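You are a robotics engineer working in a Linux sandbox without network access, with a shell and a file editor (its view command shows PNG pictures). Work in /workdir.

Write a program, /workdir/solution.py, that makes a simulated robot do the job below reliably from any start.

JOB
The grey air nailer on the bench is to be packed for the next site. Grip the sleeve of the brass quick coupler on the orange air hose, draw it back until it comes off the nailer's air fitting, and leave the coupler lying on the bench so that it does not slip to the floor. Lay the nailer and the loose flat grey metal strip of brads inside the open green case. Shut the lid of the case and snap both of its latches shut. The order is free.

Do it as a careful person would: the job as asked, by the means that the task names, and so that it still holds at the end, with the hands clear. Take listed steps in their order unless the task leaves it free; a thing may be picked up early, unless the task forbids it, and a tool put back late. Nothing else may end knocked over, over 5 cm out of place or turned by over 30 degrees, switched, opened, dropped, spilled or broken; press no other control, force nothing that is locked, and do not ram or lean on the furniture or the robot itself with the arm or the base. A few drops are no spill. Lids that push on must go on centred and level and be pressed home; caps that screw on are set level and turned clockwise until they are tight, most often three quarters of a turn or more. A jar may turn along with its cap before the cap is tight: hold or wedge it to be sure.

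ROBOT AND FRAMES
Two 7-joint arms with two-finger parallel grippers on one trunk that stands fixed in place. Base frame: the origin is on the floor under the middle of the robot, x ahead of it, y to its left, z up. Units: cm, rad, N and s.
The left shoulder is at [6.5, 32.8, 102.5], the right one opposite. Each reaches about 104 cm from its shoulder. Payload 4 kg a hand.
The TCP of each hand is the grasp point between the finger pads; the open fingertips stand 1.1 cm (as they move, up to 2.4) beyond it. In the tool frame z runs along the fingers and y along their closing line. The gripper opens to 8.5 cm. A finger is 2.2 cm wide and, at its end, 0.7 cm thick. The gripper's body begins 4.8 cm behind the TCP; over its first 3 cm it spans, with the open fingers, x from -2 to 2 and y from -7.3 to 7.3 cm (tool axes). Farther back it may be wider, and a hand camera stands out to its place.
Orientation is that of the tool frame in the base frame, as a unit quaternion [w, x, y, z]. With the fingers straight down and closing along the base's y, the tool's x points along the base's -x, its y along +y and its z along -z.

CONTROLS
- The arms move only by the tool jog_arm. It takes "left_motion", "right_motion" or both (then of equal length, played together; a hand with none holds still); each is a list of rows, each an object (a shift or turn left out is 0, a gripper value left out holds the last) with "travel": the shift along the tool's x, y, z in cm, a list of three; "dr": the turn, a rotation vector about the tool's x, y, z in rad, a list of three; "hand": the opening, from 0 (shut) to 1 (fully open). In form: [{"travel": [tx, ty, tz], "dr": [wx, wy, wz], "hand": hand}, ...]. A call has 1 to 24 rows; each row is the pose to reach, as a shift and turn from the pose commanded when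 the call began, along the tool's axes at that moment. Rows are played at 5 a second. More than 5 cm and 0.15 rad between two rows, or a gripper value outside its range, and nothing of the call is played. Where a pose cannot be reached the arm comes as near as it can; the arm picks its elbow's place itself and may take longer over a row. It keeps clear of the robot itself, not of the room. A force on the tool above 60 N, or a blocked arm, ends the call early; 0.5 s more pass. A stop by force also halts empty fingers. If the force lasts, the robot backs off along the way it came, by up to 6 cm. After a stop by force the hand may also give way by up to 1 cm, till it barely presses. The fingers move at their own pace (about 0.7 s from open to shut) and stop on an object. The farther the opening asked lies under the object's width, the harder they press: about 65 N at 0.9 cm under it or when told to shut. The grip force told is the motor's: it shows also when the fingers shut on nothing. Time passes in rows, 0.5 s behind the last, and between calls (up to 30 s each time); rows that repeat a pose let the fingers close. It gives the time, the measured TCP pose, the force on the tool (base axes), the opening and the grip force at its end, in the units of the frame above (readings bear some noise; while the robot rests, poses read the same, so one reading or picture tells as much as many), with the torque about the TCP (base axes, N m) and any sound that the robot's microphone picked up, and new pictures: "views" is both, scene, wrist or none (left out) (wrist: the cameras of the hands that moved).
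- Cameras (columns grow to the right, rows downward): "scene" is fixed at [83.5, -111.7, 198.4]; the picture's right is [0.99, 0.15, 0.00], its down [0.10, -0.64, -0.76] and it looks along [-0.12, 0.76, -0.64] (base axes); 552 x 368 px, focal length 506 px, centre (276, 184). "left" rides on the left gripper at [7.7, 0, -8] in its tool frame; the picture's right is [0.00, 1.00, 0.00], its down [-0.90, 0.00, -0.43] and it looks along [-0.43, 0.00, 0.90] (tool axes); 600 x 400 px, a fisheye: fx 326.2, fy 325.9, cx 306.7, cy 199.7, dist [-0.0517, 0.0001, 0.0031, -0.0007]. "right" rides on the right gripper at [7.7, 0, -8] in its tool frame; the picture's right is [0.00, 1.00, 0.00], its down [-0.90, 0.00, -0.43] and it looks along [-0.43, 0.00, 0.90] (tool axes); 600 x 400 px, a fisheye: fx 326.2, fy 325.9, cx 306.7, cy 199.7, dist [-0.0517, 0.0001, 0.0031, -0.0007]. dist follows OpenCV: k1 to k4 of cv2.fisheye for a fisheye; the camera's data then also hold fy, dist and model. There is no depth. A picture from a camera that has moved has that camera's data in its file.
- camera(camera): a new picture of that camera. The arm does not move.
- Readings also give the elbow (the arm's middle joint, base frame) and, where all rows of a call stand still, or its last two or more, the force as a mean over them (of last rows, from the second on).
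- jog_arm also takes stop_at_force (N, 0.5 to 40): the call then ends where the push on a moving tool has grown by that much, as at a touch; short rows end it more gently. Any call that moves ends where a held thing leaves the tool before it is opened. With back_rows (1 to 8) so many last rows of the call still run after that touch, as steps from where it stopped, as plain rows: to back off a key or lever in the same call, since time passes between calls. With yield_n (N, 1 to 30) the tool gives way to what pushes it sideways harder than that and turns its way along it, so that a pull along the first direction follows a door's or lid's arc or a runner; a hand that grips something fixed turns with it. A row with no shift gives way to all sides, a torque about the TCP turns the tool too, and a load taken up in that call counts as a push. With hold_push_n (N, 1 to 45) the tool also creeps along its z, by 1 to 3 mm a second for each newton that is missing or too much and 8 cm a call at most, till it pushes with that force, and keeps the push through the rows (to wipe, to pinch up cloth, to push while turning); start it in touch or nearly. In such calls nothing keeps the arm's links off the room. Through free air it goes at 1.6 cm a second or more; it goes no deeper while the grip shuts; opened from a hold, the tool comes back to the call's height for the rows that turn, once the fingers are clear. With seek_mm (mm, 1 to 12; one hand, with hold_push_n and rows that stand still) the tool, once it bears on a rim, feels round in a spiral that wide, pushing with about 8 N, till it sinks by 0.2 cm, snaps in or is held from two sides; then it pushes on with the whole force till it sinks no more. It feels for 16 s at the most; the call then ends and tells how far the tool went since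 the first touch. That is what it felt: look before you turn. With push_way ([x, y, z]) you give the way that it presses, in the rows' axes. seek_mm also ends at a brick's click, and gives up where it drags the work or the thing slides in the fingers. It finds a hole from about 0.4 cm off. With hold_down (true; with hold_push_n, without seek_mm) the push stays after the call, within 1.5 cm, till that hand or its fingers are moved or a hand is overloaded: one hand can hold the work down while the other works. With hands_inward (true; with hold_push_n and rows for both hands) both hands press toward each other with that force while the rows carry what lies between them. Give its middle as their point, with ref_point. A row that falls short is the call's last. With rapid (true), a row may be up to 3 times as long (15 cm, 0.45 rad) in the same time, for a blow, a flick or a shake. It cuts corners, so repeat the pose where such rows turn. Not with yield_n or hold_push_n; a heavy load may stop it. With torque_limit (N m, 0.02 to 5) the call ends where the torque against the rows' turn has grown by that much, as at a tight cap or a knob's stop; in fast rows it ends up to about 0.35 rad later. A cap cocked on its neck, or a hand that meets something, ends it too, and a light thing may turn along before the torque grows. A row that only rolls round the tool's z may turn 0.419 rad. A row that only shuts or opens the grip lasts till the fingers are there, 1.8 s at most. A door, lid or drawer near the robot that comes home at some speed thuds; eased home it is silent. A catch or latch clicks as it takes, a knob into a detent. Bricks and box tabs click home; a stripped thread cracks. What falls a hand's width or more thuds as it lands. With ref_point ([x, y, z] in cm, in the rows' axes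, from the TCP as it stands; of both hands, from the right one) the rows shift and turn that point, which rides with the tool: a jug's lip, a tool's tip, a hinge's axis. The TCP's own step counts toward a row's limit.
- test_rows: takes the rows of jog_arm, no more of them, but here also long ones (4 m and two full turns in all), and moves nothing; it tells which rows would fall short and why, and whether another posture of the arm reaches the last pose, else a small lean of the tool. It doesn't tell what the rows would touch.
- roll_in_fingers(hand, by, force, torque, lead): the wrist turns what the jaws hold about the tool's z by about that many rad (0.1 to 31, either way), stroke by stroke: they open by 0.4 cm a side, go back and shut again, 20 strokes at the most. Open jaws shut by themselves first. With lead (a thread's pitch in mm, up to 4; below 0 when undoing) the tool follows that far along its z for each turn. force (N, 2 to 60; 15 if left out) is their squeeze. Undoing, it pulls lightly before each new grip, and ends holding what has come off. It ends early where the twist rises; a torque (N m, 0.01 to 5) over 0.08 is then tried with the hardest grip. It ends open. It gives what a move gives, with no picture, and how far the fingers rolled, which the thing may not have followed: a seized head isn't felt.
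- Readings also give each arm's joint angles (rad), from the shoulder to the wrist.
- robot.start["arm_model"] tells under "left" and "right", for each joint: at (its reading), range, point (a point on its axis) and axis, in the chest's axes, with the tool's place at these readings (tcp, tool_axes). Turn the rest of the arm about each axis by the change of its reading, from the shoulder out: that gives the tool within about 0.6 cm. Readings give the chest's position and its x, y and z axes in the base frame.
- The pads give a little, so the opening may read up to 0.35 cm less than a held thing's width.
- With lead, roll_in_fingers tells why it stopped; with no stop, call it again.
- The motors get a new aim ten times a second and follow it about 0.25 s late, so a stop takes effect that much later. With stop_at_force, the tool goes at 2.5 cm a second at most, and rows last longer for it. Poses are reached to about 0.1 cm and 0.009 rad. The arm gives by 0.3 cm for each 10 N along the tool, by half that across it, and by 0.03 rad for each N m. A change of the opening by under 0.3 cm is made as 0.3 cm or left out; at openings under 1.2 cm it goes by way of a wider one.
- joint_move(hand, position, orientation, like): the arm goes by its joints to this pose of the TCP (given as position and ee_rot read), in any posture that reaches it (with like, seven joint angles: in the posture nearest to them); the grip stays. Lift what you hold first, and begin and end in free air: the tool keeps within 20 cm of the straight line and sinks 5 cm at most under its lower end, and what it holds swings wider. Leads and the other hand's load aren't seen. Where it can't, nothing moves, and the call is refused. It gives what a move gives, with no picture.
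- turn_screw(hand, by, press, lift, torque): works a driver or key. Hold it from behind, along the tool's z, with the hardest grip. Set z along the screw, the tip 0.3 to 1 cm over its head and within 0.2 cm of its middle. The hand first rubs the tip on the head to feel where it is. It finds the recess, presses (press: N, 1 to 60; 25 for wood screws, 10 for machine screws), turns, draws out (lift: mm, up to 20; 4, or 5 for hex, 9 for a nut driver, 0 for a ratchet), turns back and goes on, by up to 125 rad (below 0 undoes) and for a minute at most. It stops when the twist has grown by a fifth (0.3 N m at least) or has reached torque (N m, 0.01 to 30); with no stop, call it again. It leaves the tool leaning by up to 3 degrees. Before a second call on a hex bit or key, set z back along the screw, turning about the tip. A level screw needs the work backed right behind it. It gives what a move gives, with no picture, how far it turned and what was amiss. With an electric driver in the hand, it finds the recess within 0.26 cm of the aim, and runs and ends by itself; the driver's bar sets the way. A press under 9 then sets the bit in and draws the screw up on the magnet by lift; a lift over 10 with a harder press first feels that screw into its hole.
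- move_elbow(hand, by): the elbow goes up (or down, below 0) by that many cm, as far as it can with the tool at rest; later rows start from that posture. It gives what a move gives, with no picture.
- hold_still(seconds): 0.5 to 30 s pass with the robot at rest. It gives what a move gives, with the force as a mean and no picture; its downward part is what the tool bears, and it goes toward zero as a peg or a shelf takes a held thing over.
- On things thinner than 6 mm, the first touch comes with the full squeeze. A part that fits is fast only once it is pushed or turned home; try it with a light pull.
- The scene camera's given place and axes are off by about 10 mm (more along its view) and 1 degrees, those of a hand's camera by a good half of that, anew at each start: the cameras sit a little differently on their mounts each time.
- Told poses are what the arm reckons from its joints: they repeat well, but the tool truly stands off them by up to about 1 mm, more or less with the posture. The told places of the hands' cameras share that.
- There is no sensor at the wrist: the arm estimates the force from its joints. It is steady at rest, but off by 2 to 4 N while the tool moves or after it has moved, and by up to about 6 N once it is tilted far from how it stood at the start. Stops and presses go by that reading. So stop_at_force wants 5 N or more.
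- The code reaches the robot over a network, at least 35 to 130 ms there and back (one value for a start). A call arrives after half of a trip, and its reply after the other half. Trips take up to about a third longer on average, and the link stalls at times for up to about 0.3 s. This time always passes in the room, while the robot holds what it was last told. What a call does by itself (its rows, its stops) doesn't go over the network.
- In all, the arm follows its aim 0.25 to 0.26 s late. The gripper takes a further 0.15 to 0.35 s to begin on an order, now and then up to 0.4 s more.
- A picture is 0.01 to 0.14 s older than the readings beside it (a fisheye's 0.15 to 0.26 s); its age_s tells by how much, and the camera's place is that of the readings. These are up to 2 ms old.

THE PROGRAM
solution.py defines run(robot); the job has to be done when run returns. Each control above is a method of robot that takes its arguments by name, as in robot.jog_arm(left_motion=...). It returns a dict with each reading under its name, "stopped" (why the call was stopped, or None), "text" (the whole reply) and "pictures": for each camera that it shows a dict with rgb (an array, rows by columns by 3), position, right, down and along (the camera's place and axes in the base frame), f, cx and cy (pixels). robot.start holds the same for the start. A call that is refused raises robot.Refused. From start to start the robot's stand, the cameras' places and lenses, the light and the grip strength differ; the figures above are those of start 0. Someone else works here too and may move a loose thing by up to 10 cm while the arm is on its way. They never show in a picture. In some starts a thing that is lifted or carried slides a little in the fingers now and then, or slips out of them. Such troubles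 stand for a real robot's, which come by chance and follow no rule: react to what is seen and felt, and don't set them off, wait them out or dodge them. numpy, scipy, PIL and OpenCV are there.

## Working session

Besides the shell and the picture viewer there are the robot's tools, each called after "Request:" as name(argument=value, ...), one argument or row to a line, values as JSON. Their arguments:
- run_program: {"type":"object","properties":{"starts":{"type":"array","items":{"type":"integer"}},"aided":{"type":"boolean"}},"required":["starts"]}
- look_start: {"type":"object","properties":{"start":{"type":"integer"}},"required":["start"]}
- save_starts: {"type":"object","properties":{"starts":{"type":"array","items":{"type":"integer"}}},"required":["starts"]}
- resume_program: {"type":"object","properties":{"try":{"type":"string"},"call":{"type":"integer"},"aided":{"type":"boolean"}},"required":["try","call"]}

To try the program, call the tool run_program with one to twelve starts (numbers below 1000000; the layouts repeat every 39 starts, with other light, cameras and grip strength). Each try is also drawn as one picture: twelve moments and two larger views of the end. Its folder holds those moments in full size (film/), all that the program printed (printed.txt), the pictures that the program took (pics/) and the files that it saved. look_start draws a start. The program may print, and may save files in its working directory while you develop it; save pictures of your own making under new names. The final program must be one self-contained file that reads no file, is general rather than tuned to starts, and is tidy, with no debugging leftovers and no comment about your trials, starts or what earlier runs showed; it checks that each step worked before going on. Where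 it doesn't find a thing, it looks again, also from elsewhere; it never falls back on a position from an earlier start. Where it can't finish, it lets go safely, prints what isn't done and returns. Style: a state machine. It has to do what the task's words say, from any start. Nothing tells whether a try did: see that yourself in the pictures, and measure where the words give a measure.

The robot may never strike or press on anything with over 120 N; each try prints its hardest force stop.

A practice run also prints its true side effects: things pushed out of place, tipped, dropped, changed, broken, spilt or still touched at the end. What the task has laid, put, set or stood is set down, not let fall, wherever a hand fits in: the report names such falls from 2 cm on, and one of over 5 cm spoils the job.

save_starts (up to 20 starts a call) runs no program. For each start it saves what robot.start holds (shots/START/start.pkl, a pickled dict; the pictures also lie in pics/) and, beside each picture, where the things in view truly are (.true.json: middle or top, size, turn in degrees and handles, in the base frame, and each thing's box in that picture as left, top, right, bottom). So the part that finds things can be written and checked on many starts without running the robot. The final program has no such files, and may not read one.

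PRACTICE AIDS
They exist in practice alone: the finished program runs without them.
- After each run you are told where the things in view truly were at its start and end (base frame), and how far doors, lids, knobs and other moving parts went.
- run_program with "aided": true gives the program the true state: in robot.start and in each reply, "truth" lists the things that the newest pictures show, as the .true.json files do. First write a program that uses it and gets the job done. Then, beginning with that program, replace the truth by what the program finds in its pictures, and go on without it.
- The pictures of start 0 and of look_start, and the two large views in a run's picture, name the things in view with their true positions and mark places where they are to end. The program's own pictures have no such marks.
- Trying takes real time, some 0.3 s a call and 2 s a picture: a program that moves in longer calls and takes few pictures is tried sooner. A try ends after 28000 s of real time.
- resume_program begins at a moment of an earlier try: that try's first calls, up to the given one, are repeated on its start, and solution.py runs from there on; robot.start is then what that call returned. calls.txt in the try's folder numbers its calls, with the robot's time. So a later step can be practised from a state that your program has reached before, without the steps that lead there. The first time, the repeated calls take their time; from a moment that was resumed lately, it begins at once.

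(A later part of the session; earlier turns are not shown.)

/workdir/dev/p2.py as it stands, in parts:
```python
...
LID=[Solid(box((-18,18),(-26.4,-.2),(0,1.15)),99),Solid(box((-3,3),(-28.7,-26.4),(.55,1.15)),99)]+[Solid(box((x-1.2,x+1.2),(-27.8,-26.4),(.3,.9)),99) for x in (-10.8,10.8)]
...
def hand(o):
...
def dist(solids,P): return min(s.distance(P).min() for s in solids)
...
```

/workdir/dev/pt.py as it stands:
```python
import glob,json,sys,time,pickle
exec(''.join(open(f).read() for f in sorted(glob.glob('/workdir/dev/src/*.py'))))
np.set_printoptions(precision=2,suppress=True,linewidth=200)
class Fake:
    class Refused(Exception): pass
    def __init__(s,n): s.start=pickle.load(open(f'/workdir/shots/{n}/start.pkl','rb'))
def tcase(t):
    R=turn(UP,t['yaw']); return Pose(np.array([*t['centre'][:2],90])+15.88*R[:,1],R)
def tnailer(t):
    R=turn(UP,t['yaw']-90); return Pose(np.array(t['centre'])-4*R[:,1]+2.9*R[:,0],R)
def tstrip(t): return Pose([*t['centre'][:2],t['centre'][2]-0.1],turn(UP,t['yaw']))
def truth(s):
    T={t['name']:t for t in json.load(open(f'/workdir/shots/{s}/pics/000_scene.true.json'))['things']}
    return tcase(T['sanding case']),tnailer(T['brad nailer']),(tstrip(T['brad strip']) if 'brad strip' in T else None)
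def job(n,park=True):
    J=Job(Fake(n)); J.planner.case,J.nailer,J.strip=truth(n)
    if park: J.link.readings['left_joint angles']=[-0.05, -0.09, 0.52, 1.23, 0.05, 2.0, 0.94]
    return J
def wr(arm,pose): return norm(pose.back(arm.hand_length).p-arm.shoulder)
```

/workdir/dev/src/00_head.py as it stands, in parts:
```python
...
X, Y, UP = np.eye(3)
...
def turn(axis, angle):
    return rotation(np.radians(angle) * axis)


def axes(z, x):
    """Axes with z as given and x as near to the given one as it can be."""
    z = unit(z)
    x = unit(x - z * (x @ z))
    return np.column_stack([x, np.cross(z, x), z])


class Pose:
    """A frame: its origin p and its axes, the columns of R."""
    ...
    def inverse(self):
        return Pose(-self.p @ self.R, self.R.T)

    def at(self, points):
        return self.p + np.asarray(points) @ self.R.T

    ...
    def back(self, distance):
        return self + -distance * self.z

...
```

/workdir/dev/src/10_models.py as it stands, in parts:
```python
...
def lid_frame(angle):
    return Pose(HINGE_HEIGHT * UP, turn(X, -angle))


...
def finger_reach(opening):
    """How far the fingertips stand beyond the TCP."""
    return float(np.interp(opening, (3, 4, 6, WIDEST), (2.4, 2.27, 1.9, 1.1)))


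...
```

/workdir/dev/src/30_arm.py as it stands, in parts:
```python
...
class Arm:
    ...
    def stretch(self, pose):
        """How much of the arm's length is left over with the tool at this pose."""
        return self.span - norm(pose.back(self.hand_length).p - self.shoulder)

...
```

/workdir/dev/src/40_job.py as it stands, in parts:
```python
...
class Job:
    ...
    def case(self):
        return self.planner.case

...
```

```bash
cd /workdir && cat > dev/p3.py <<'E'
__name__='x'
exec(open('/workdir/dev/p2.py').read())
J=job(0); F=lid_frame(100); Fi=F.inverse()
def T_(skew,dip,roll,x,y,z,o):
    R = turn(UP, -skew) @ turn(X, -dip) @ axes(Y, X)@turn(UP,roll)
    return (F @ Pose((x,y,z), R)).back(finger_reach(o))
for o in (4.3,5.5):
  P=hand(o); P=P[P[:,2]>-14]
  for skew,dip,roll,x,z in itertools.product((68,78),(-26,-34),(0,15,-15),(0.5,),(1.4,2.0)):
    T=T_(skew,dip,roll,x,-28,z,o); H=T.at(P); L=Fi.at(H)
    ys=np.arange(-2,1.3,.2)
    free=[dist(LID,L+(0,d,0))>0 for d in ys]
    def caged(d): return all(any(dist(LID[:2],L+(0,d,s*k))<0 for k in (1,1.5,2,2.5,3,3.5)) for s in (-1,1))
    hi=max([d for d,f in zip(ys,free) if f],default=-9)
    lo=next((d for d in ys if caged(d)),9)
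    mid=(lo+hi)/2
    zz=[k for k in np.arange(-2,2.1,.2) if dist(LID,L+(0,mid,k))>0]
    print(o,skew,dip,roll,x,z,'window %.1f y %.1f'%(hi-lo,mid-28),'z free',np.round([min(zz,default=9),max(zz,default=9)],1),'stretch %.1f'%J.right.stretch(J.case@T))
E
python3 dev/p3.py
```

```text
4.3 68 -26 0 0.5 1.4 window 2.4 y -28.0 z free [-0.8  1. ] stretch -0.8
4.3 68 -26 0 0.5 2.0 window 1.4 y -28.5 z free [-1.6  0.4] stretch -1.2
4.3 68 -26 15 0.5 1.4 window 1.8 y -27.7 z free [-1.   0.2] stretch -0.8
4.3 68 -26 15 0.5 2.0 window 0.2 y -28.5 z free [-2. -0.] stretch -1.2
4.3 68 -26 -15 0.5 1.4 window 2.4 y -28.2 z free [-0.6  0.8] stretch -0.8
4.3 68 -26 -15 0.5 2.0 window 2.6 y -28.1 z free [-1.2  0.2] stretch -1.2
4.3 68 -34 0 0.5 1.4 window 2.4 y -28.0 z free [-0.6  0.8] stretch 1.6
4.3 68 -34 0 0.5 2.0 window 1.2 y -28.6 z free [-1.4  0.2] stretch 1.2
4.3 68 -34 15 0.5 1.4 window 1.8 y -27.7 z free [-0.8 -0. ] stretch 1.6
4.3 68 -34 15 0.5 2.0 window 0.0 y -28.6 z free [-2. -0.] stretch 1.2
4.3 68 -34 -15 0.5 1.4 window 2.4 y -28.4 z free [-0.2  0.8] stretch 1.6
4.3 68 -34 -15 0.5 2.0 window 2.2 y -28.5 z free [-0.8  0.2] stretch 1.2
4.3 78 -26 0 0.5 1.4 window 1.8 y -28.5 z free [-0.8  1. ] stretch 2.8
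4.3 78 -26 0 0.5 2.0 window 1.4 y -28.7 z free [-1.6  0.4] stretch 2.3
4.3 78 -26 15 0.5 1.4 window 1.8 y -27.9 z free [-1.   0.2] stretch 2.8
4.3 78 -26 15 0.5 2.0 window 0.4 y -28.6 z free [-2. -0.] stretch 2.3
4.3 78 -26 -15 0.5 1.4 window 0.6 y -29.1 z free [-0.6  1.2] stretch 2.8
4.3 78 -26 -15 0.5 2.0 window 0.8 y -29.0 z free [-1.2  0.6] stretch 2.3
4.3 78 -34 0 0.5 1.4 window 1.8 y -28.5 z free [-0.6  0.8] stretch 5.0
4.3 78 -34 0 0.5 2.0 window 1.6 y -28.6 z free [-1.2  0.2] stretch 4.6
4.3 78 -34 15 0.5 1.4 window 2.0 y -27.8 z free [-0.4 -0. ] stretch 5.0
4.3 78 -34 15 0.5 2.0 window 0.4 y -28.6 z free [-1.8 -0. ] stretch 4.6
4.3 78 -34 -15 0.5 1.4 window 0.4 y -29.2 z free [-0.2  1. ] stretch 5.0
4.3 78 -34 -15 0.5 2.0 window 0.4 y -29.2 z free [-0.8  0.4] stretch 4.6
5.5 68 -26 0 0.5 1.4 window 2.4 y -28.0 z free [-1.6  1.6] stretch -0.9
5.5 68 -26 0 0.5 2.0 window 2.4 y -28.0 z free [-2.  1.] stretch -1.3
5.5 68 -26 15 0.5 1.4 window 1.6 y -27.6 z free [-1.6  0.6] stretch -0.9
5.5 68 -26 15 0.5 2.0 window 1.6 y -27.6 z free [-2. -0.] stretch -1.3
5.5 68 -26 -15 0.5 1.4 window 2.6 y -28.1 z free [-1.4  1.4] stretch -0.9
5.5 68 -26 -15 0.5 2.0 window 2.6 y -28.1 z free [-2.   0.8] stretch -1.3
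5.5 68 -34 0 0.5 1.4 window 2.2 y -27.9 z free [-1.2  0.8] stretch 1.5
5.5 68 -34 0 0.5 2.0 window 2.2 y -27.9 z free [-1.8  0.2] stretch 1.1
5.5 68 -34 15 0.5 1.4 window 1.6 y -27.6 z free [-1.4  0.4] stretch 1.5
5.5 68 -34 15 0.5 2.0 window -0.2 y -28.5 z free [-2.  -0.2] stretch 1.1
5.5 68 -34 -15 0.5 1.4 window 2.4 y -28.4 z free [-1.   1.2] stretch 1.5
5.5 68 -34 -15 0.5 2.0 window 2.4 y -28.4 z free [-1.6  0.6] stretch 1.1
5.5 78 -26 0 0.5 1.4 window 1.8 y -28.5 z free [-1.6  0.6] stretch 2.7
5.5 78 -26 0 0.5 2.0 window 1.2 y -28.8 z free [-2.   0.4] stretch 2.2
5.5 78 -26 15 0.5 1.4 window 1.4 y -27.9 z free [-1.6  0.4] stretch 2.7
5.5 78 -26 15 0.5 2.0 window 0.4 y -28.4 z free [-2.   0.2] stretch 2.2
5.5 78 -26 -15 0.5 1.4 window 0.4 y -29.0 z free [-1.2  1.2] stretch 2.7
5.5 78 -26 -15 0.5 2.0 window 0.6 y -28.9 z free [-1.4  0.2] stretch 2.2
5.5 78 -34 0 0.5 1.4 window 1.8 y -28.5 z free [-1.2  1.4] stretch 4.9
5.5 78 -34 0 0.5 2.0 window 1.6 y -28.6 z free [-2.   0.8] stretch 4.5
5.5 78 -34 15 0.5 1.4 window 1.8 y -27.7 z free [-1.2  0.4] stretch 4.9
5.5 78 -34 15 0.5 2.0 window 0.0 y -28.6 z free [-2.   0.4] stretch 4.5
5.5 78 -34 -15 0.5 1.4 window 0.2 y -29.1 z free [-0.4  1.4] stretch 4.9
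5.5 78 -34 -15 0.5 2.0 window 0.2 y -29.1 z free [-1.   0.8] stretch 4.5
```

```bash
cd /workdir; ls; ls dev dev/src; wc -l dev/src/*; cat dev/build.sh; cat dev/src/00_head.py dev/src/10_models.py
```

```text
dev
pics
runs
shots
solution.py
start0
view
dev:
build.sh
cal_test.py
col.py
debug.py
e1.py
e2.py
e3.py
e4.py
e5.py
e6.py
e7.py
geo.py
kin0.py
lib0.py
mont.py
p1.py
p2.py
p3.py
pr.sh
pt.py
src
summ.py
t1.py
t2.py
t3.py
tr.sh
vt.py
x1.py
x2.py
x3.py

dev/src:
00_head.py
10_models.py
20_vision.py
25_seek.py
30_arm.py
40_job.py
  139 dev/src/00_head.py
   58 dev/src/10_models.py
  129 dev/src/20_vision.py
   24 dev/src/25_seek.py
  236 dev/src/30_arm.py
  525 dev/src/40_job.py
 1111 total
#!/bin/bash
cd /workdir; cat dev/src/*.py > solution.py
if [ "$1" != final ]; then cat dev/debug.py >> solution.py; [ -n "$1" ] && cat "$1" >> solution.py; fi
python3 -c "import ast;ast.parse(open('solution.py').read())"; wc -l solution.py
"""Packs the air nailer and its strip of brads into the green case, and latches the case.

Lengths are in cm, forces in N, and angles in degrees unless they belong to a joint.
"""
import itertools

import cv2
import numpy as np
from numpy.linalg import norm
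from scipy.spatial import ConvexHull
from scipy.spatial.transform import Rotation

X, Y, UP = np.eye(3)


# ---------------------------------------------------------------- geometry

def unit(v):
    return v / norm(v, axis=-1, keepdims=True)


def level(v):
    """The horizontal direction of a vector."""
    return unit(np.array([v[0], v[1], 0.0]))


def rotation(vector):
    return Rotation.from_rotvec(vector).as_matrix()


def turn(axis, angle):
    return rotation(np.radians(angle) * axis)


def axes(z, x):
    """Axes with z as given and x as near to the given one as it can be."""
    z = unit(z)
    x = unit(x - z * (x @ z))
    return np.column_stack([x, np.cross(z, x), z])


class Pose:
    """A frame: its origin p and its axes, the columns of R."""

    def __init__(self, p=(0, 0, 0), R=np.eye(3)):
        self.p, self.R = np.array(p, float), R
        self.x, self.y, self.z = R.T

    def __matmul__(self, other):
        return Pose(self.at(other.p), self.R @ other.R)

    def __add__(self, shift):
        return Pose(self.p + shift, self.R)

    def inverse(self):
        return Pose(-self.p @ self.R, self.R.T)

    def at(self, points):
        return self.p + np.asarray(points) @ self.R.T

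    def local(self, points):
        return (points - self.p) @ self.R

    def back(self, distance):
        return self + -distance * self.z

    def twist_to(self, other):
        return Rotation.from_matrix(self.R.T @ other.R).as_rotvec()

    def steps_to(self, other, stride=4.0, twist=0.13):
        """Evenly spaced poses on the straight way to another pose."""
        shift, spin = other.p - self.p, self.twist_to(other)
        count = max(1, int(np.ceil(max(norm(shift) / stride, norm(spin) / twist))))
        return [Pose(self.p + shift * k / count, self.R @ rotation(spin * k / count))
                for k in range(1, count + 1)]


class Solid:
    """A convex body, with points strung along its edges."""

    def __init__(self, corners, spacing):
        hull = ConvexHull(corners)
        self.normals, self.offsets = hull.equations[:, :3], hull.equations[:, 3]
        beads = []
        for i, (face, neighbours) in enumerate(zip(hull.simplices, hull.neighbors)):
            for k, j in enumerate(neighbours):
                if j > i and self.normals[i] @ self.normals[j] < 0.9999:
                    a, b = hull.points[np.delete(face, k)]
                    count = max(1, round(norm(b - a) / spacing))
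                    beads += [(a + (b - a) * (n + 0.5) / count, unit(b - a), (i, j)) for n in range(count)]
        self.beads, self.tangents, self.faces = map(np.array, zip(*beads))

    def outline(self, eye):
        """The edge points that bound the body as seen from eye, and the way out at each."""
        facing = (self.normals @ eye + self.offsets > 0)[self.faces]
        rim = facing[:, 0] != facing[:, 1]
        outward = unit(np.cross(self.tangents[rim], self.beads[rim] - eye))
        side = np.einsum('ij,ikj->i', outward, self.normals[self.faces[rim]])
        return self.beads[rim], outward * np.sign(side)[:, None]

    def crossed(self, eye, rays):
        """Which of these rays from eye go through the body."""
        slope = rays @ self.normals.T
        reach = -(self.normals @ eye + self.offsets) / np.where(slope == 0, 1e-9, slope)
        leave = np.where(slope >= 0, reach, np.inf).min(1)
        return (np.where(slope < 0, reach, -np.inf).max(1) < leave) & (leave > 0)

    def distance(self, points):
        """A lower bound of the distance to the body, negative inside."""
        return (points @ self.normals.T + self.offsets).max(-1)


def box(xs, ys, zs, radius=0.0):
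    """A box between these limits, with its edges rounded."""
    limits = np.sort([xs, ys, zs], axis=1)
    middle, half = limits.mean(1), np.diff(limits)[:, 0] / 2
    bulges = unit(np.array(list(itertools.product((0, 1), repeat=3))[1:]))
    signs = np.array(list(itertools.product((-1, 1), repeat=3)))
    return middle + (signs[:, None] * (half - radius + radius * bulges)).reshape(-1, 3)


class Shape:
    """A thing's look: convex bodies of one colour. grain is the step in which it is searched for."""

    def __init__(self, colour, grain, *bodies):
        self.colour, self.grain = colour, grain
        self.solids = [Solid(body, grain / 2) for body in bodies]
        self.corners = np.vstack(bodies)

    def outline(self, eye):
        points, outward = map(np.vstack, zip(*(solid.outline(eye) for solid in self.solids)))
        beside = points + 0.2 * outward - eye
        free = ~np.any([solid.crossed(eye, beside) for solid in self.solids], axis=0)
        return points[free], outward[free]

    def distance(self, points):
        return np.min([solid.distance(points) for solid in self.solids], axis=0)


# ---------------------------------------------------------------- the things

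# The case: origin on the bench under the middle of the hinge, x along the hinge, y to the back.
CASE_SIDES, CASE_ENDS, CASE_FLOOR, CASE_RIM = (-18.0, 18.0), (-26.4, -0.2), 0.4, 8.55
CASE_MIDDLE = np.array([0, np.mean(CASE_ENDS), 0])
LID_OPEN, LID_TOP, HINGE_HEIGHT = 100.0, 9.75, 8.6
LATCH_PIVOTS = {'left latch': (-10.8, -27.0, 5.5), 'right latch': (10.8, -27.0, 5.5)}


def lid_frame(angle):
    return Pose(HINGE_HEIGHT * UP, turn(X, -angle))


def case_shape(lid_angle):
    return Shape('green', 2.5, box(CASE_SIDES, CASE_ENDS, (0, CASE_RIM), 0.5),
                 lid_frame(lid_angle).at(box(CASE_SIDES, CASE_ENDS, (0, LID_TOP - HINGE_HEIGHT), 0.3)))


OPEN_CASE, SHUT_CASE = case_shape(LID_OPEN), case_shape(0)

# The nailer: origin in the middle of the handle, x to the air fitting, y to the nose.
NAILER = Shape('grey', 1.2,
               box((-13, -7), (-4.9, 8.1), (-3, 3), 2.2),
               box((-7.2, 5.4), (-1.75, 1.75), (-1.8, 1.8), 1.2),
               box((5, 6.1), (-1.5, 11.5), (-3, 3), 0.4),
               box((-8.8, 4.9), (8.2, 12.3), (-0.5, 1.1), 0.15),
               box((-10.65, -9.35), (8.1, 12.9), (-0.65, 0.65), 0.4),
               box((-6.9, -4.1), (2.7, 3.9), (-0.6, 0.6), 0.3))
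NAILER_MIDDLE, NAILER_HALF_SIZE = np.array([-2.9, 4.6, 0]), np.array([10.2, 9.5, 3.0])
NAILER_AXIS_HEIGHT, HANDLE_WIDTH = 3.0, 3.6

# The coupler's sleeve: origin in its middle, x to the hose.
SLEEVE_ON_NAILER, SLEEVE_WIDTH = Pose((9.5, 0, 0)), 2.2
SLEEVE = Shape('brass', 0.7, box((-2.25, 2.25), (-1.1, 1.1), (-1.1, 1.1), 0.5))

# The strip: origin under its middle, x along it.
STRIP_LENGTH, STRIP_WIDTH = 10.0, 3.2
STRIP = Shape('grey', 0.9, box(np.multiply(STRIP_LENGTH, (-0.5, 0.5)), np.multiply(STRIP_WIDTH, (-0.5, 0.5)), (0, 0.18)))

# The hand, in the tool's frame. The balls (x, y, z, radius) cover its body first, then its fingers.
WIDEST, FINGER_HALF_WIDTH, FINGER_THICKNESS = 8.5, 1.1, 0.7
HAND_BALLS = np.array([(0, 0, -24, 5), (0, 0, -18, 5), (0, 0, -12, 4.5), (6, 0, -16, 4.5), (7.7, 0, -9, 2.8),
                       (0, 4.5, -5, 3), (0, -4.5, -5, 3), (0, 4.6, 0, 1.5), (0, -4.6, 0, 1.5)])


def finger_reach(opening):
    """How far the fingertips stand beyond the TCP."""
    return float(np.interp(opening, (3, 4, 6, WIDEST), (2.4, 2.27, 1.9, 1.1)))


def finger_points(opening):
    """Points along the outer edges of the fingers and their links."""
    tip = finger_reach(opening)
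    bends = (FINGER_HALF_WIDTH, opening / 2 + FINGER_THICKNESS, tip), (1.4, opening / 2 + 3.3, tip - 4.3), (2, 7, -6)
    edge = np.vstack([np.linspace(a, b, 4) for a, b in zip(bends, bends[1:])])
    return np.vstack([edge * (x, y, 1) for x in (-1, 1) for y in (-1, 1)])
```

```bash
cd /workdir; cat dev/src/20_vision.py dev/src/25_seek.py
```

```text
# ---------------------------------------------------------------- seeing

ON_BENCH = (10, 10, 0, 0, 0, 0.5)
AT_ANY_HEIGHT = (10, 10, 10, 0, 0, 0.5)
BETWEEN_FINGERS = (2, 0, 2, 0, 0.3, 0)
MOUNT_SPREAD = (0.7, 0.7, 0.7, 0.012, 0.012, 0.012)


def ramp(value, zero, one):
    return np.clip((value - zero) / (one - zero), 0, 1)


class View:
    """A picture as maps of colour shares, with the camera that took it."""

    def __init__(self, picture, mount=Pose(), hand=None, opening=0.0):
        self.lens, self.f = picture, picture['f']
        self.told = Pose(picture['position'], np.column_stack([picture[k] for k in ('right', 'down', 'along')]))
        self.camera = self.told
        rgb = np.asarray(picture['rgb'], np.float32)
        red, green, blue = np.log(cv2.GaussianBlur(rgb, (0, 0), 0.8) + 4).transpose(2, 0, 1)
        warm, yellow = red - green, green - blue
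        leafy = yellow - 1.7 * warm
        woody = (np.abs(leafy) < 0.15) & (yellow > 0.15)
        wood = np.median(yellow[woody]) if woody.mean() > 0.03 else 0.27
        self.maps = {'green': ramp(leafy, 0.1, 0.4) * ramp(warm, 0.12, 0.04),
                     'grey': ramp(yellow, wood - 0.03, wood - 0.19),
                     'brass': ramp(yellow, wood + 0.1, wood + 0.3) * ramp(warm, 0.02, 0.1) * ramp(leafy, -0.05, 0.1)}
        if hand is not None:
            for side in (-1, 1):
                pad, tip = side * opening / 2, finger_reach(opening)
                for part in (box((-1.3, 1.3), (pad, pad + side * 1.4), (-3, tip)),
                             box((-2, 2), (pad, side * 7.3), (-5, tip - 4.2)),
                             box((-2, 2), (0, side * 7.3), (-7, -6))):
                    self.cover(hand.at(part), 12)
        self.camera = self.told @ mount

    def cover(self, corners, margin):
        """Leaves out of the maps what a convex body hides, and so many pixels around it."""
        hull = cv2.convexHull(self.project(corners).astype(np.int32))
        hidden = np.zeros(self.maps['grey'].shape, np.uint8)
        cv2.fillConvexPoly(hidden, hull, 1)
        cv2.polylines(hidden, [hull], True, 1, 2 * margin)
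        for share in self.maps.values():
            share[hidden > 0] = np.nan

    def without(self, shape, pose):
        for solid in shape.solids:
            self.cover(pose.at(solid.beads), 3)
        return self

    @property
    def mount(self):
        """The camera's pose in the frame that it was told to have."""
        return self.told.inverse() @ self.camera

    def project(self, points):
        lens, seen = self.lens, self.camera.local(points)
        aside = np.maximum(norm(seen[..., :2], axis=-1), 1e-9)
        angle = np.arctan2(aside, seen[..., 2])
        if lens.get('model') == 'fisheye':
            angle = np.minimum(angle, 1.6)
            radius = angle * np.polyval([*lens['dist'][::-1], 1], angle ** 2)
        else:
            radius = np.tan(np.minimum(angle, 1.4))
        scale = (radius / aside)[..., None] * (self.f, lens.get('fy', self.f))
        return (seen[..., :2] * scale + (lens['cx'] - 0.5, lens['cy'] - 0.5)).astype(np.float32)

    def sample(self, colour, points):
        """The colour's share at a 2-d array of points; NaN where they are out of sight."""
        if not points.size:
            return np.zeros(points.shape[:2])
        return cv2.remap(self.maps[colour], self.project(points), None, cv2.INTER_LINEAR,
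                         borderValue=float('nan'))

    def edge_gaps(self, shape, pose, stride):
        """Looks across the shape's outline for the colour's edge.

        Gives the outline's points, pixels per cm across it, the edge's offset in pixels and its contrast.
        """
        points, outward = shape.outline(pose.local(self.camera.p))
        points, outward = pose.at(points), outward @ pose.R.T
        pixel = norm(points - self.camera.p, axis=1, keepdims=True) / self.f
        steps = stride * np.arange(-9, 10)
        profile = self.sample(shape.colour, points[:, None] + steps[:, None] * (outward * pixel)[:, None])
        seen = ~np.isnan(profile[:, 6:13]).any(1)
        drop = sum(profile[seen, 3 - k:16 - k] - profile[seen, 3 + k:16 + k] for k in (1, 2, 3)) / 3
        drop, steps = np.nan_to_num(drop), steps[3:-3]
        best = np.argmax(drop - 0.02 * np.abs(steps / stride), axis=1)
        contrast = drop[np.arange(len(drop)), best]
        peak = np.maximum(drop - 0.6 * contrast[:, None], 1e-6) * (np.abs(np.arange(13) - best[:, None]) <= 3)
        return points[seen], (outward / pixel)[seen], peak @ steps / peak.sum(1), contrast


def fit(views, shapes, poses, spread, strides=(3, 3, 2, 2, 1, 1, 1), calibrate=False):
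    """Moves the shapes till their outlines lie on the edges in the views, and gives their poses.

    spread tells how freely they shift and turn on their own axes. With calibrate, the camera moves on its mount too.
    """
    poses = list(poses)
    freedom = np.concatenate([spread] * len(poses) + [np.multiply(MOUNT_SPREAD, calibrate)])
    moved = np.zeros(len(freedom))
    for stride in strides:
        stiffness, pull = np.eye(len(freedom)), -moved
        for view, k in itertools.product(views, range(len(poses))):
            points, slope, gap, contrast = view.edge_gaps(shapes[k], poses[k], stride)
            own, camera = (np.hstack([slope @ frame.R, np.cross(points - frame.p, slope) @ frame.R])
                           for frame in (poses[k], view.camera))
            rows = np.zeros((len(points), len(freedom)))
            rows[:, 6 * k:6 * k + 6], rows[:, -6:] = own, -camera
            rows *= freedom
            weight = 0.2 * ramp(contrast, 0.2, 0.6) / (1 + (gap / (0.8 * stride ** 2)) ** 2) / stride ** 2
            stiffness += rows.T @ (rows * weight[:, None])
            pull = pull + rows.T @ (weight * gap)
        step = np.linalg.solve(stiffness, pull)
        moved += step
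        *changes, mount = [Pose(d[:3], rotation(d[3:])) for d in (step * freedom).reshape(-1, 6)]
        poses = [pose @ change for pose, change in zip(poses, changes)]
        for view in views:
            view.camera = view.camera @ mount
    return poses


def agreement(views, shape, pose, slack=2.0):
    """The share of the outline in sight that the views bear out."""
    gap, contrast = np.hstack([view.edge_gaps(shape, pose, 1)[2:] for view in views])
    return np.sum((np.abs(gap) < slack) & (contrast > 0.3)) / max(len(gap), 40)


def best_fit(views, shape, guesses, spread):
    """The best of the fits that begin at these poses, with its agreement."""
    poses = [fit(views, [shape], [guess], spread)[0] for guess in guesses]
    return max(((pose, agreement(views, shape, pose)) for pose in poses), key=lambda found: found[1])


def seek(views, shape, centre, radius, spread=ON_BENCH):
    """Tries the shape at every place and heading on the level around centre."""
    span = np.arange(-radius, radius + shape.grain, shape.grain)
    places = centre + np.array([(x, y, 0) for x in span for y in span if np.hypot(x, y) <= radius])
    guesses = []
    for heading in range(0, 360, 10):
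        R, contrast = turn(UP, heading), 0
        for view in views:
            points, outward = shape.outline(Pose(centre, R).local(view.camera.p))
            few = np.linspace(0, len(points) - 1, 40 * (len(points) > 0)).astype(int)
            inner, outer = (view.sample(shape.colour, places[:, None] + (points + side * outward)[few] @ R.T)
                            for side in (-shape.grain, shape.grain))
            contrast = contrast + np.nansum(inner - outer, axis=1)
        guesses.append((contrast.max(), Pose(places[np.argmax(contrast)], R)))
    guesses.sort(key=lambda guess: -guess[0])
    return best_fit(views, shape, [pose for _, pose in guesses[:8]], spread)
```

```bash
cd /workdir; cat dev/src/30_arm.py; cat dev/debug.py; cat dev/x2.py dev/x3.py; cat dev/tr.sh
```

```text
# ---------------------------------------------------------------- moving

class Setback(Exception):
    """A step did not go as planned."""


def check(condition, complaint):
    if not condition:
        raise Setback(complaint)


class Link:
    """The way to the robot. It keeps the newest readings and the sounds heard."""

    def __init__(self, robot):
        self.robot, self.readings, self.sounds = robot, dict(robot.start), []

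    def call(self, control, **arguments):
        try:
            reply = getattr(self.robot, control)(**arguments)
        except self.robot.Refused as refusal:
            raise Setback(f'{control} was refused: {refusal}') from None
        self.readings.update(reply)
        self.sounds += [line for line in reply['text'].splitlines() if line.startswith('heard')]
        return reply

    def heard(self, sound):
        return any(sound in line for line in self.sounds)


class Arm:
    """One arm: its readings, its kinematics and its plain moves."""

    RADII = np.concatenate([[5.5] * 5, [5.0] * 5, HAND_BALLS[:, 3]])

    def __init__(self, link, name):
        self.link, self.name = link, name
        start = link.robot.start
        model = start['arm_model'][name]
        chest = Pose(start['chest position'], np.transpose(start['chest axes']))
        self.rest, (self.low, self.high) = np.array(model['at']), np.transpose(model['range'])
        self.points, self.axes = chest.at(model['point']), unit(np.array(model['axis'])) @ chest.R.T
        self.tool = chest @ Pose(model['tcp'], axes(np.array(model['tool_axes'][2]), np.array(model['tool_axes'][0])))
        self.shoulder, elbow, wrist = self.points[1::2]
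        self.span, self.hand_length = norm(elbow - self.shoulder) + norm(wrist - elbow), norm(self.tool.p - wrist)

    def reading(self, name):
        return np.array(self.link.readings[f'{self.name}_{name}'], float)

    @property
    def pose(self):
        return Pose(self.reading('position'), Rotation.from_quat(np.roll(self.reading('ee_rot'), -1)).as_matrix())

    @property
    def joints(self):
        return self.reading('joint angles')

    @property
    def force(self):
        return self.reading('force')

    @property
    def opening(self):
        return float(self.reading('width'))

    def holds(self, width):
        return abs(self.opening - width) < 0.15 * width and self.reading('gripper_force') > 4

    def stretch(self, pose):
        """How much of the arm's length is left over with the tool at this pose."""
        return self.span - norm(pose.back(self.hand_length).p - self.shoulder)

    def reaching(self, pose, back=0.0):
        """The pose drawn back along the fingers, and leaned toward the shoulder if the arm is too short."""
        axis = unit(np.cross(pose.z, pose.p - self.shoulder))
        leaned = [Pose(pose.p, turn(axis, lean) @ pose.R).back(back) for lean in range(31)]
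        return next((near for near in leaned if self.stretch(near) > 2), leaned[-1])

    def chain(self, postures):
        """For rows of joint angles: the TCP, the tool's axes, and a point and the axis of each joint."""
        postures = np.atleast_2d(postures)
        R, shift, points, pivots = np.tile(np.eye(3), (len(postures), 1, 1)), 0, [], []
        for point, axis, change in zip(self.points, self.axes, (postures - self.rest).T):
            points.append(R @ point + shift)
            pivots.append(R @ axis)
            R = R @ rotation(np.outer(change, axis))
            shift = points[-1] - R @ point
        return R @ self.tool.p + shift, R @ self.tool.R, np.stack(points, 1), np.stack(pivots, 1)

    def solve(self, postures, pose, rounds):
        """Draws each posture toward the pose. Gives the postures and how far they still miss."""
        lever = 20.0
        for remaining in range(rounds, -1, -1):
            tcp, R, points, pivots = self.chain(postures)
            miss = np.hstack([(pose.p - tcp) / lever, Rotation.from_matrix(pose.R @ R.transpose(0, 2, 1)).as_rotvec()])
            size = norm(miss, axis=1)
            if remaining:
                gain = np.concatenate([np.cross(pivots, tcp[:, None] - points) / lever, pivots], axis=2)
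                step = miss * (0.6 / np.maximum(size, 0.6))[:, None]
                step = gain @ np.linalg.solve(gain.transpose(0, 2, 1) @ gain + 0.002 * np.eye(6), step[..., None])
                postures = np.clip(postures + step[..., 0], self.low, self.high)
        return postures, size

    def balls(self, postures):
        """The middles of the balls that cover the upper arm, the forearm and the hand."""
        tcp, R, points, _ = self.chain(postures)
        share = np.linspace(0.2, 1, 5)[:, None]
        limbs = [points[:, None, j] + share * (points[:, None, j + 2] - points[:, None, j]) for j in (1, 3)]
        return np.concatenate(limbs + [tcp[:, None] + HAND_BALLS[:, :3] @ R.transpose(0, 2, 1)], axis=1)

    def jog(self, rows, **options):
        return self.link.call('jog_arm', **{f'{self.name}_motion': rows}, **options)['stopped']

    def move(self, *waypoints, stride=4.0, twist=0.13, opening=None, touch=None):
        """Goes straight from waypoint to waypoint. With touch (N), tells whether it met something."""
        ahead = list(waypoints)
        while ahead:
            start = last = self.pose
            rows = []
            while ahead and len(rows) < 20:
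                last, *rest = last.steps_to(ahead[0], stride, twist)
                rows.append({'travel': start.local(last.p).tolist(), 'dr': start.twist_to(last).tolist()})
                if not rest:
                    ahead.pop(0)
            if opening is not None:
                rows[0]['hand'] = opening / WIDEST
            stopped = self.jog(rows, **({'stop_at_force': touch} if touch else {}))
            if stopped and touch and 'as much as was asked' in stopped:
                return True
            check(not stopped, stopped)
            check(norm(self.pose.p - last.p) < 2.5, f'the {self.name} hand fell short')
        return False

    def shift(self, by, **options):
        return self.move(self.pose + by, **options)

    def grip(self, opening):
        self.jog([{'hand': opening / WIDEST}] * 2)

    def lower(self, goal, slack=0.8):
        """Goes down through the goal till it touches. Tells whether that was at about the goal's height."""
        for force in (6, 9):
            if not self.move(goal + -slack * UP, touch=force):
                return False
            if self.pose.p[2] < goal.p[2] + slack:
                return True
        return False

    def swing(self, posture):
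        """Goes to a posture on the straight way in joint angles, in legs that bulge little."""
        start = self.joints
        for legs in range(1, 12):
            way = np.linspace(start, posture, 8 * legs + 1)
            tcp, R = self.chain(way)[:2]
            arcs = [tcp[8 * k:8 * k + 9] for k in range(legs)]
            if all(norm(arc - np.linspace(arc[0], arc[-1], 9), axis=1).max() < 12
                   and arc[:, 2].min() > min(arc[0, 2], arc[-1, 2]) - 3 for arc in arcs):
                break
        for k in range(8, len(way), 8):
            stopped = self.link.call('joint_move', hand=self.name, position=tcp[k].tolist(), like=way[k].tolist(),
                                     orientation=np.roll(Rotation.from_matrix(R[k]).as_quat(), 1).tolist())['stopped']
            check(not stopped, stopped)


class Planner:
    """Picks postures and routes that keep an arm clear of the bench, the case and the robot."""

    CLUTTER_HEIGHT = 7.0
    CASE_BLOCK = Solid(box(CASE_SIDES, (-33.5, 0), (0, 12)), 99)
    LID_BLOCK = Solid(lid_frame(LID_OPEN).at(box(CASE_SIDES, (-29, 0), (0, 1.5))), 99)
    UNSEEN_BACK = Solid([(x, y, z) for x, y in ((-15, 10), (90, 10), (90, 99), (-130, 99), (-130, 45))
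                         for z in (0, 150)], 99)

    def __init__(self, arms):
        self.arms, self.case, self.lid_open = arms, None, True
        self.dice = np.random.default_rng(0)

    def clearance(self, arm, postures, lid_open):
        """How much room each of the arm's balls has in each posture."""
        other, = (a for a in self.arms if a is not arm)
        balls = arm.balls(postures)
        by_case = self.case.local(balls)
        blocks = [self.CASE_BLOCK, self.UNSEEN_BACK] + ([self.LID_BLOCK] if lid_open else [])
        room = np.min([by_case[..., 2] - self.CLUTTER_HEIGHT, norm(balls[..., :2] + (3, 0), axis=-1) - 5,
                       (norm(balls[:, :, None] - other.balls(other.joints)[0], axis=-1) - Arm.RADII).min(-1),
                       *(block.distance(by_case) for block in blocks)], axis=0)
        from_mount = np.abs(balls[:, 8:] - (arm.shoulder - 10 * UP)) - (5, 5, 17)
        room[:, 8:] = np.minimum(room[:, 8:], from_mount.max(-1))
        return room - Arm.RADII

    def rate(self, arm, path, lid_open):
        """The cost of the best posture from which to follow the path, and that posture."""
        if min(map(arm.stretch, path)) < 0.3:
            return np.inf, None
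        seeds = self.dice.uniform(arm.low, arm.high, (48, 7)) * (0.45, 0.8, 0.45, 0, 0.45, 0, 0.9)
        seeds = np.vstack([arm.joints, seeds + (0, 0, 0, 1.4, 0, 1.2, 0)])
        first, miss = arm.solve(seeds, path[0], 30)
        first = postures = first[(miss < 0.003) & (first[:, 5] > 0)]
        if not len(first):
            return np.inf, None
        worst = np.zeros((4, len(first)))
        for pose in [path[0]] + [pose for a, b in zip(path, path[1:]) for pose in a.steps_to(b, 6, 0.2)]:
            before, (postures, miss) = postures, arm.solve(postures, pose, 3)
            margin = np.minimum(postures - arm.low, arm.high - postures).min(1)
            room = self.clearance(arm, postures, lid_open)[:, :12].min(1)
            worst = np.maximum(worst, [300 * miss, 20 * (0.5 - margin), np.maximum(0.6 * (10 - room), 4 * (3 - room)),
                                       5 * (np.abs(postures - before).max(1) - 0.4)])
        cost = worst.sum(0) + 0.2 * np.abs(first - arm.joints).sum(1) + np.abs(first) @ (0.25, 0, 0.5, 0, 0, 0, 0)
        return cost.min(), first[np.argmin(cost)]

    def route(self, arm, goal):
        """Postures that lead to the goal with room to spare."""
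        start = arm.joints
        need = np.minimum(self.clearance(arm, [start, goal], self.lid_open).min(0) - 0.7, 5)
        tries = np.linspace(start, goal, 5)[self.dice.integers(1, 4, 400)]
        tries += self.dice.normal(size=tries.shape) * np.linspace(0.1, 0.9, len(tries))[:, None]
        for stops in [[goal]] + [[via, goal] for via in np.clip(tries, arm.low + 0.05, arm.high - 0.05)]:
            way = np.vstack([np.linspace(a, b, 25) for a, b in zip([start] + stops, stops)])
            if (self.clearance(arm, way, self.lid_open) > need).all():
                return stops
        raise Setback(f'the {arm.name} arm has no free route')

    def begin(self, arm, options, moves_lid=False):
        """Takes the arm to the start of the cheapest of these (penalty, path, tag), and gives its tag."""
        least, choice = 30.0, None
        for penalty, path, tag in sorted(options, key=lambda option: option[0]):
            if penalty < least:
                cost, posture = self.rate(arm, path, self.lid_open and not moves_lid)
                if cost + penalty < least:
                    least, choice = cost + penalty, (posture, tag)
        check(choice, f'that is out of the {arm.name} arm\'s reach')
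        for posture in self.route(arm, choice[0]):
            arm.swing(posture)
        return choice[1]




# ======== development only ========
import time as _time
np.set_printoptions(precision=2, suppress=True, linewidth=200)
_LOG = open('trace.txt', 'w')
_N = [0]
_T = {}
_JOB = []
def _log(*a):
    print(*a, file=_LOG, flush=True)
def _yaw(p): return np.degrees(np.arctan2(p.x[1], p.x[0]))
def _ps(p): return 'None' if p is None else f'{p.p} yaw {_yaw(p):.1f} tilt {np.degrees(np.arccos(np.clip(p.z[2],-1,1))):.1f}'
_call = Link.call
def _logged(self, control, **kw):
    try: r = _call(self, control, **kw)
    except Setback as e:
        _log('   REFUSED', control, e); raise
    _N[0] += 1
    hs = [h for h in ('left', 'right') if h + '_motion' in kw or kw.get('hand') == h]
    for h in hs:
        _log(f"  [{_N[0]}] {control[:3]} {len(kw.get(h+'_motion',[]))} t={r.get('clock')} {h[0]} p={r.get(h+'_position')} F={r.get(h+'_force')} w={r.get(h+'_width')} g={r.get(h+'_gripper_force')} q={np.round(r.get(h+'_joint angles'),2).tolist()} {'STOP '+r['stopped'][:110] if r['stopped'] else ''}")
    if control == 'camera': _log(f'  [{_N[0]}] picture', kw['camera'])
    extra = [l for l in r['text'].split('\n') if l and not l.startswith(('stopped in', 'taken', 'left_', 'right_', 'clock', 'chest', 'left joints allow', 'right joints allow'))]
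    if extra and control != 'camera' and (control != 'hold_still' or 'heard' in r['text']): _log('      >>', [e[:200] for e in extra])
    for t in r.get('truth', []) or []:
        key = t['name']
        if any(k in key for k in ('nailer', 'strip', 'case', 'coupler')) and 'latch' not in key:
            val = (t['centre'], t.get('yaw'), t.get('tilt'), t.get('now'))
            if key in ('brad nailer', 'brad strip', 'sanding case', 'air hose coupler') and _T.get(key, {}).get('val') != val: _log('      truth', key, *val[:3])
            _T[key] = dict(t, val=val)
    return r
Link.call = _logged
def _true(shape):
    if shape in (OPEN_CASE, SHUT_CASE) and 'sanding case' in _T:
        t = _T['sanding case']; R = turn(UP, t['yaw']); return Pose(np.array([*t['centre'][:2], 90]) + 15.88 * R[:, 1], R)
    if shape is NAILER and 'brad nailer' in _T:
        t = _T['brad nailer']; R = turn(UP, t['yaw'] - 90); return Pose(np.array(t['centre']) - 4 * R[:, 1] + 2.9 * R[:, 0], R)
    if shape is STRIP and 'brad strip' in _T:
        t = _T['brad strip']; return Pose(np.array(t['centre']) - .1 * UP, turn(UP, t['yaw']))
def _name(shape): return next(k for k in ('OPEN_CASE', 'SHUT_CASE', 'NAILER', 'STRIP', 'SLEEVE') if globals()[k] is shape)
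def _err(shape, pose):
    t = _true(shape); m = 180 if shape is STRIP else 360
    return '' if t is None else f'err {pose.p - t.p} {(_yaw(pose) - _yaw(t) + m / 2) % m - m / 2:.1f}'
_best = best_fit
def best_fit(views, shape, guesses, spread):
    pose, score = _best(views, shape, guesses, spread)
    _log(f'    fit {_name(shape)} n={len(guesses)} score {score:.2f} {_ps(pose)} {_err(shape, pose)}')
    return pose, score
_rate = Planner.rate
_begin = Planner.begin
def _begin2(self, arm, options, **kw):
    t = _time.time(); costs = []
    def rate(s, a, path, lid):
        c = _rate(s, a, path, lid); costs.append(round(float(c[0]), 1)); return c
    Planner.rate = rate
    try: return _begin(self, arm, options, **kw)
    finally: _log('    plan', arm.name, costs)
Planner.begin = _begin2
def _wrap(name):
    f = getattr(Job, name)
    def g(self):
        _log(f'== {name} after call {_N[0]} clock {self.link.readings["clock"]} cpu {_time.process_time():.0f}')
        try: r = f(self)
        except Setback as e:
            _log('!! SETBACK', name, e); raise
        if name == 'survey':
            for k in ('right', 'scene'): _log('    mount', k, self.mounts[k].p, np.degrees(Rotation.from_matrix(self.mounts[k].R).as_rotvec()))
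            _log('    case', _ps(self.case), _err(OPEN_CASE, self.case), 'nailer', _ps(self.nailer), _err(NAILER, self.nailer))
        if name == 'find_edge': _log('    edge', _ps(self.edge))
        return r
    g.__name__ = name
    setattr(Job, name, g)
for _n in [k for k in vars(Job) if k in ('survey', 'grip_nailer', 'uncouple', 'stow_nailer', 'find_edge', 'slide_strip', 'stow_strip', 'shut_lid', 'raise_latch', 'snap_latch', 'let_go', 'withdraw', 'inspect', 'check_coupler')]: _wrap(_n)
import pickle as _pickle
def _resume(robot, state, to_do, **kw):
    """aided only: picks the job up from a resumed moment"""
    J = Job(robot)
    J.link.call('hold_still', seconds=0.5); J.link.call('camera', camera='scene')
    J.planner.case = _true(OPEN_CASE) + -0.2 * UP
    J.nailer = _true(NAILER) and _true(NAILER) + -0.2 * UP
    J.strip = _true(STRIP) and _true(STRIP) + -0.2 * UP
    for k, m in kw.pop('mounts', {}).items(): J.mounts[k] = Pose(m[:3], rotation(np.radians(m[3:])))
    J.planner.lid_open = kw.pop('lid_open', True)
    J.to_do = to_do
    for k, v in kw.items(): setattr(J, k, v)
    J.survey = getattr(J, state)
    J.run()

def run(robot):
    _resume(robot,'shut_lid',['lid',*LATCH_PIVOTS],mounts=dict(right=[-0.46,-0.01,0.17,0.74,-0.12,-0.59],scene=[-0.91,-0.59,0.17,0.61,-0.48,-0.51]))

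def run(robot):
    J=Job(robot); r=J.right
    J.link.call('hold_still',seconds=0.5); J.link.call('camera',camera='scene')
    C=J.planner.case=_true(OPEN_CASE)
    r.grip(8.5)
    tab=C@lid_frame(100)@Pose((0,-27.6,0.8))
    for skew,dip,d in ((0,-85,9),(72,-38,7),(40,-65,7)):
        J.planner.begin(r,[(0,[(C@at_tab(100,skew+1e-3,dip)).back(d)+2*UP],None)])
        J.view('right')
#!/bin/bash
# usage: tr.sh run from [to] : the trace without joint angles
d=$(ls -d /workdir/runs/$1* | tail -1)
sed -n "/${2:-==}/,${3:+/$3/}${3:-\$}p" $d/trace.txt 2>/dev/null | head -0
if [ -n "$3" ]; then sed -n "/$2/,/$3/p" $d/trace.txt; else sed -n "/${2:-==}/,\$p" $d/trace.txt; fi | { if [ -z "$Q" ]; then sed -E 's/ q=\[[^]]*\]//'; else cat; fi; } | sed -E 's/STOP stopped in row ([0-9]+) \([a-z ]*\): the force on the tool changed by as much.*/TOUCH \1/' | grep -v "^  \[[0-9]*\] picture" | cut -c1-${W:-190}
```

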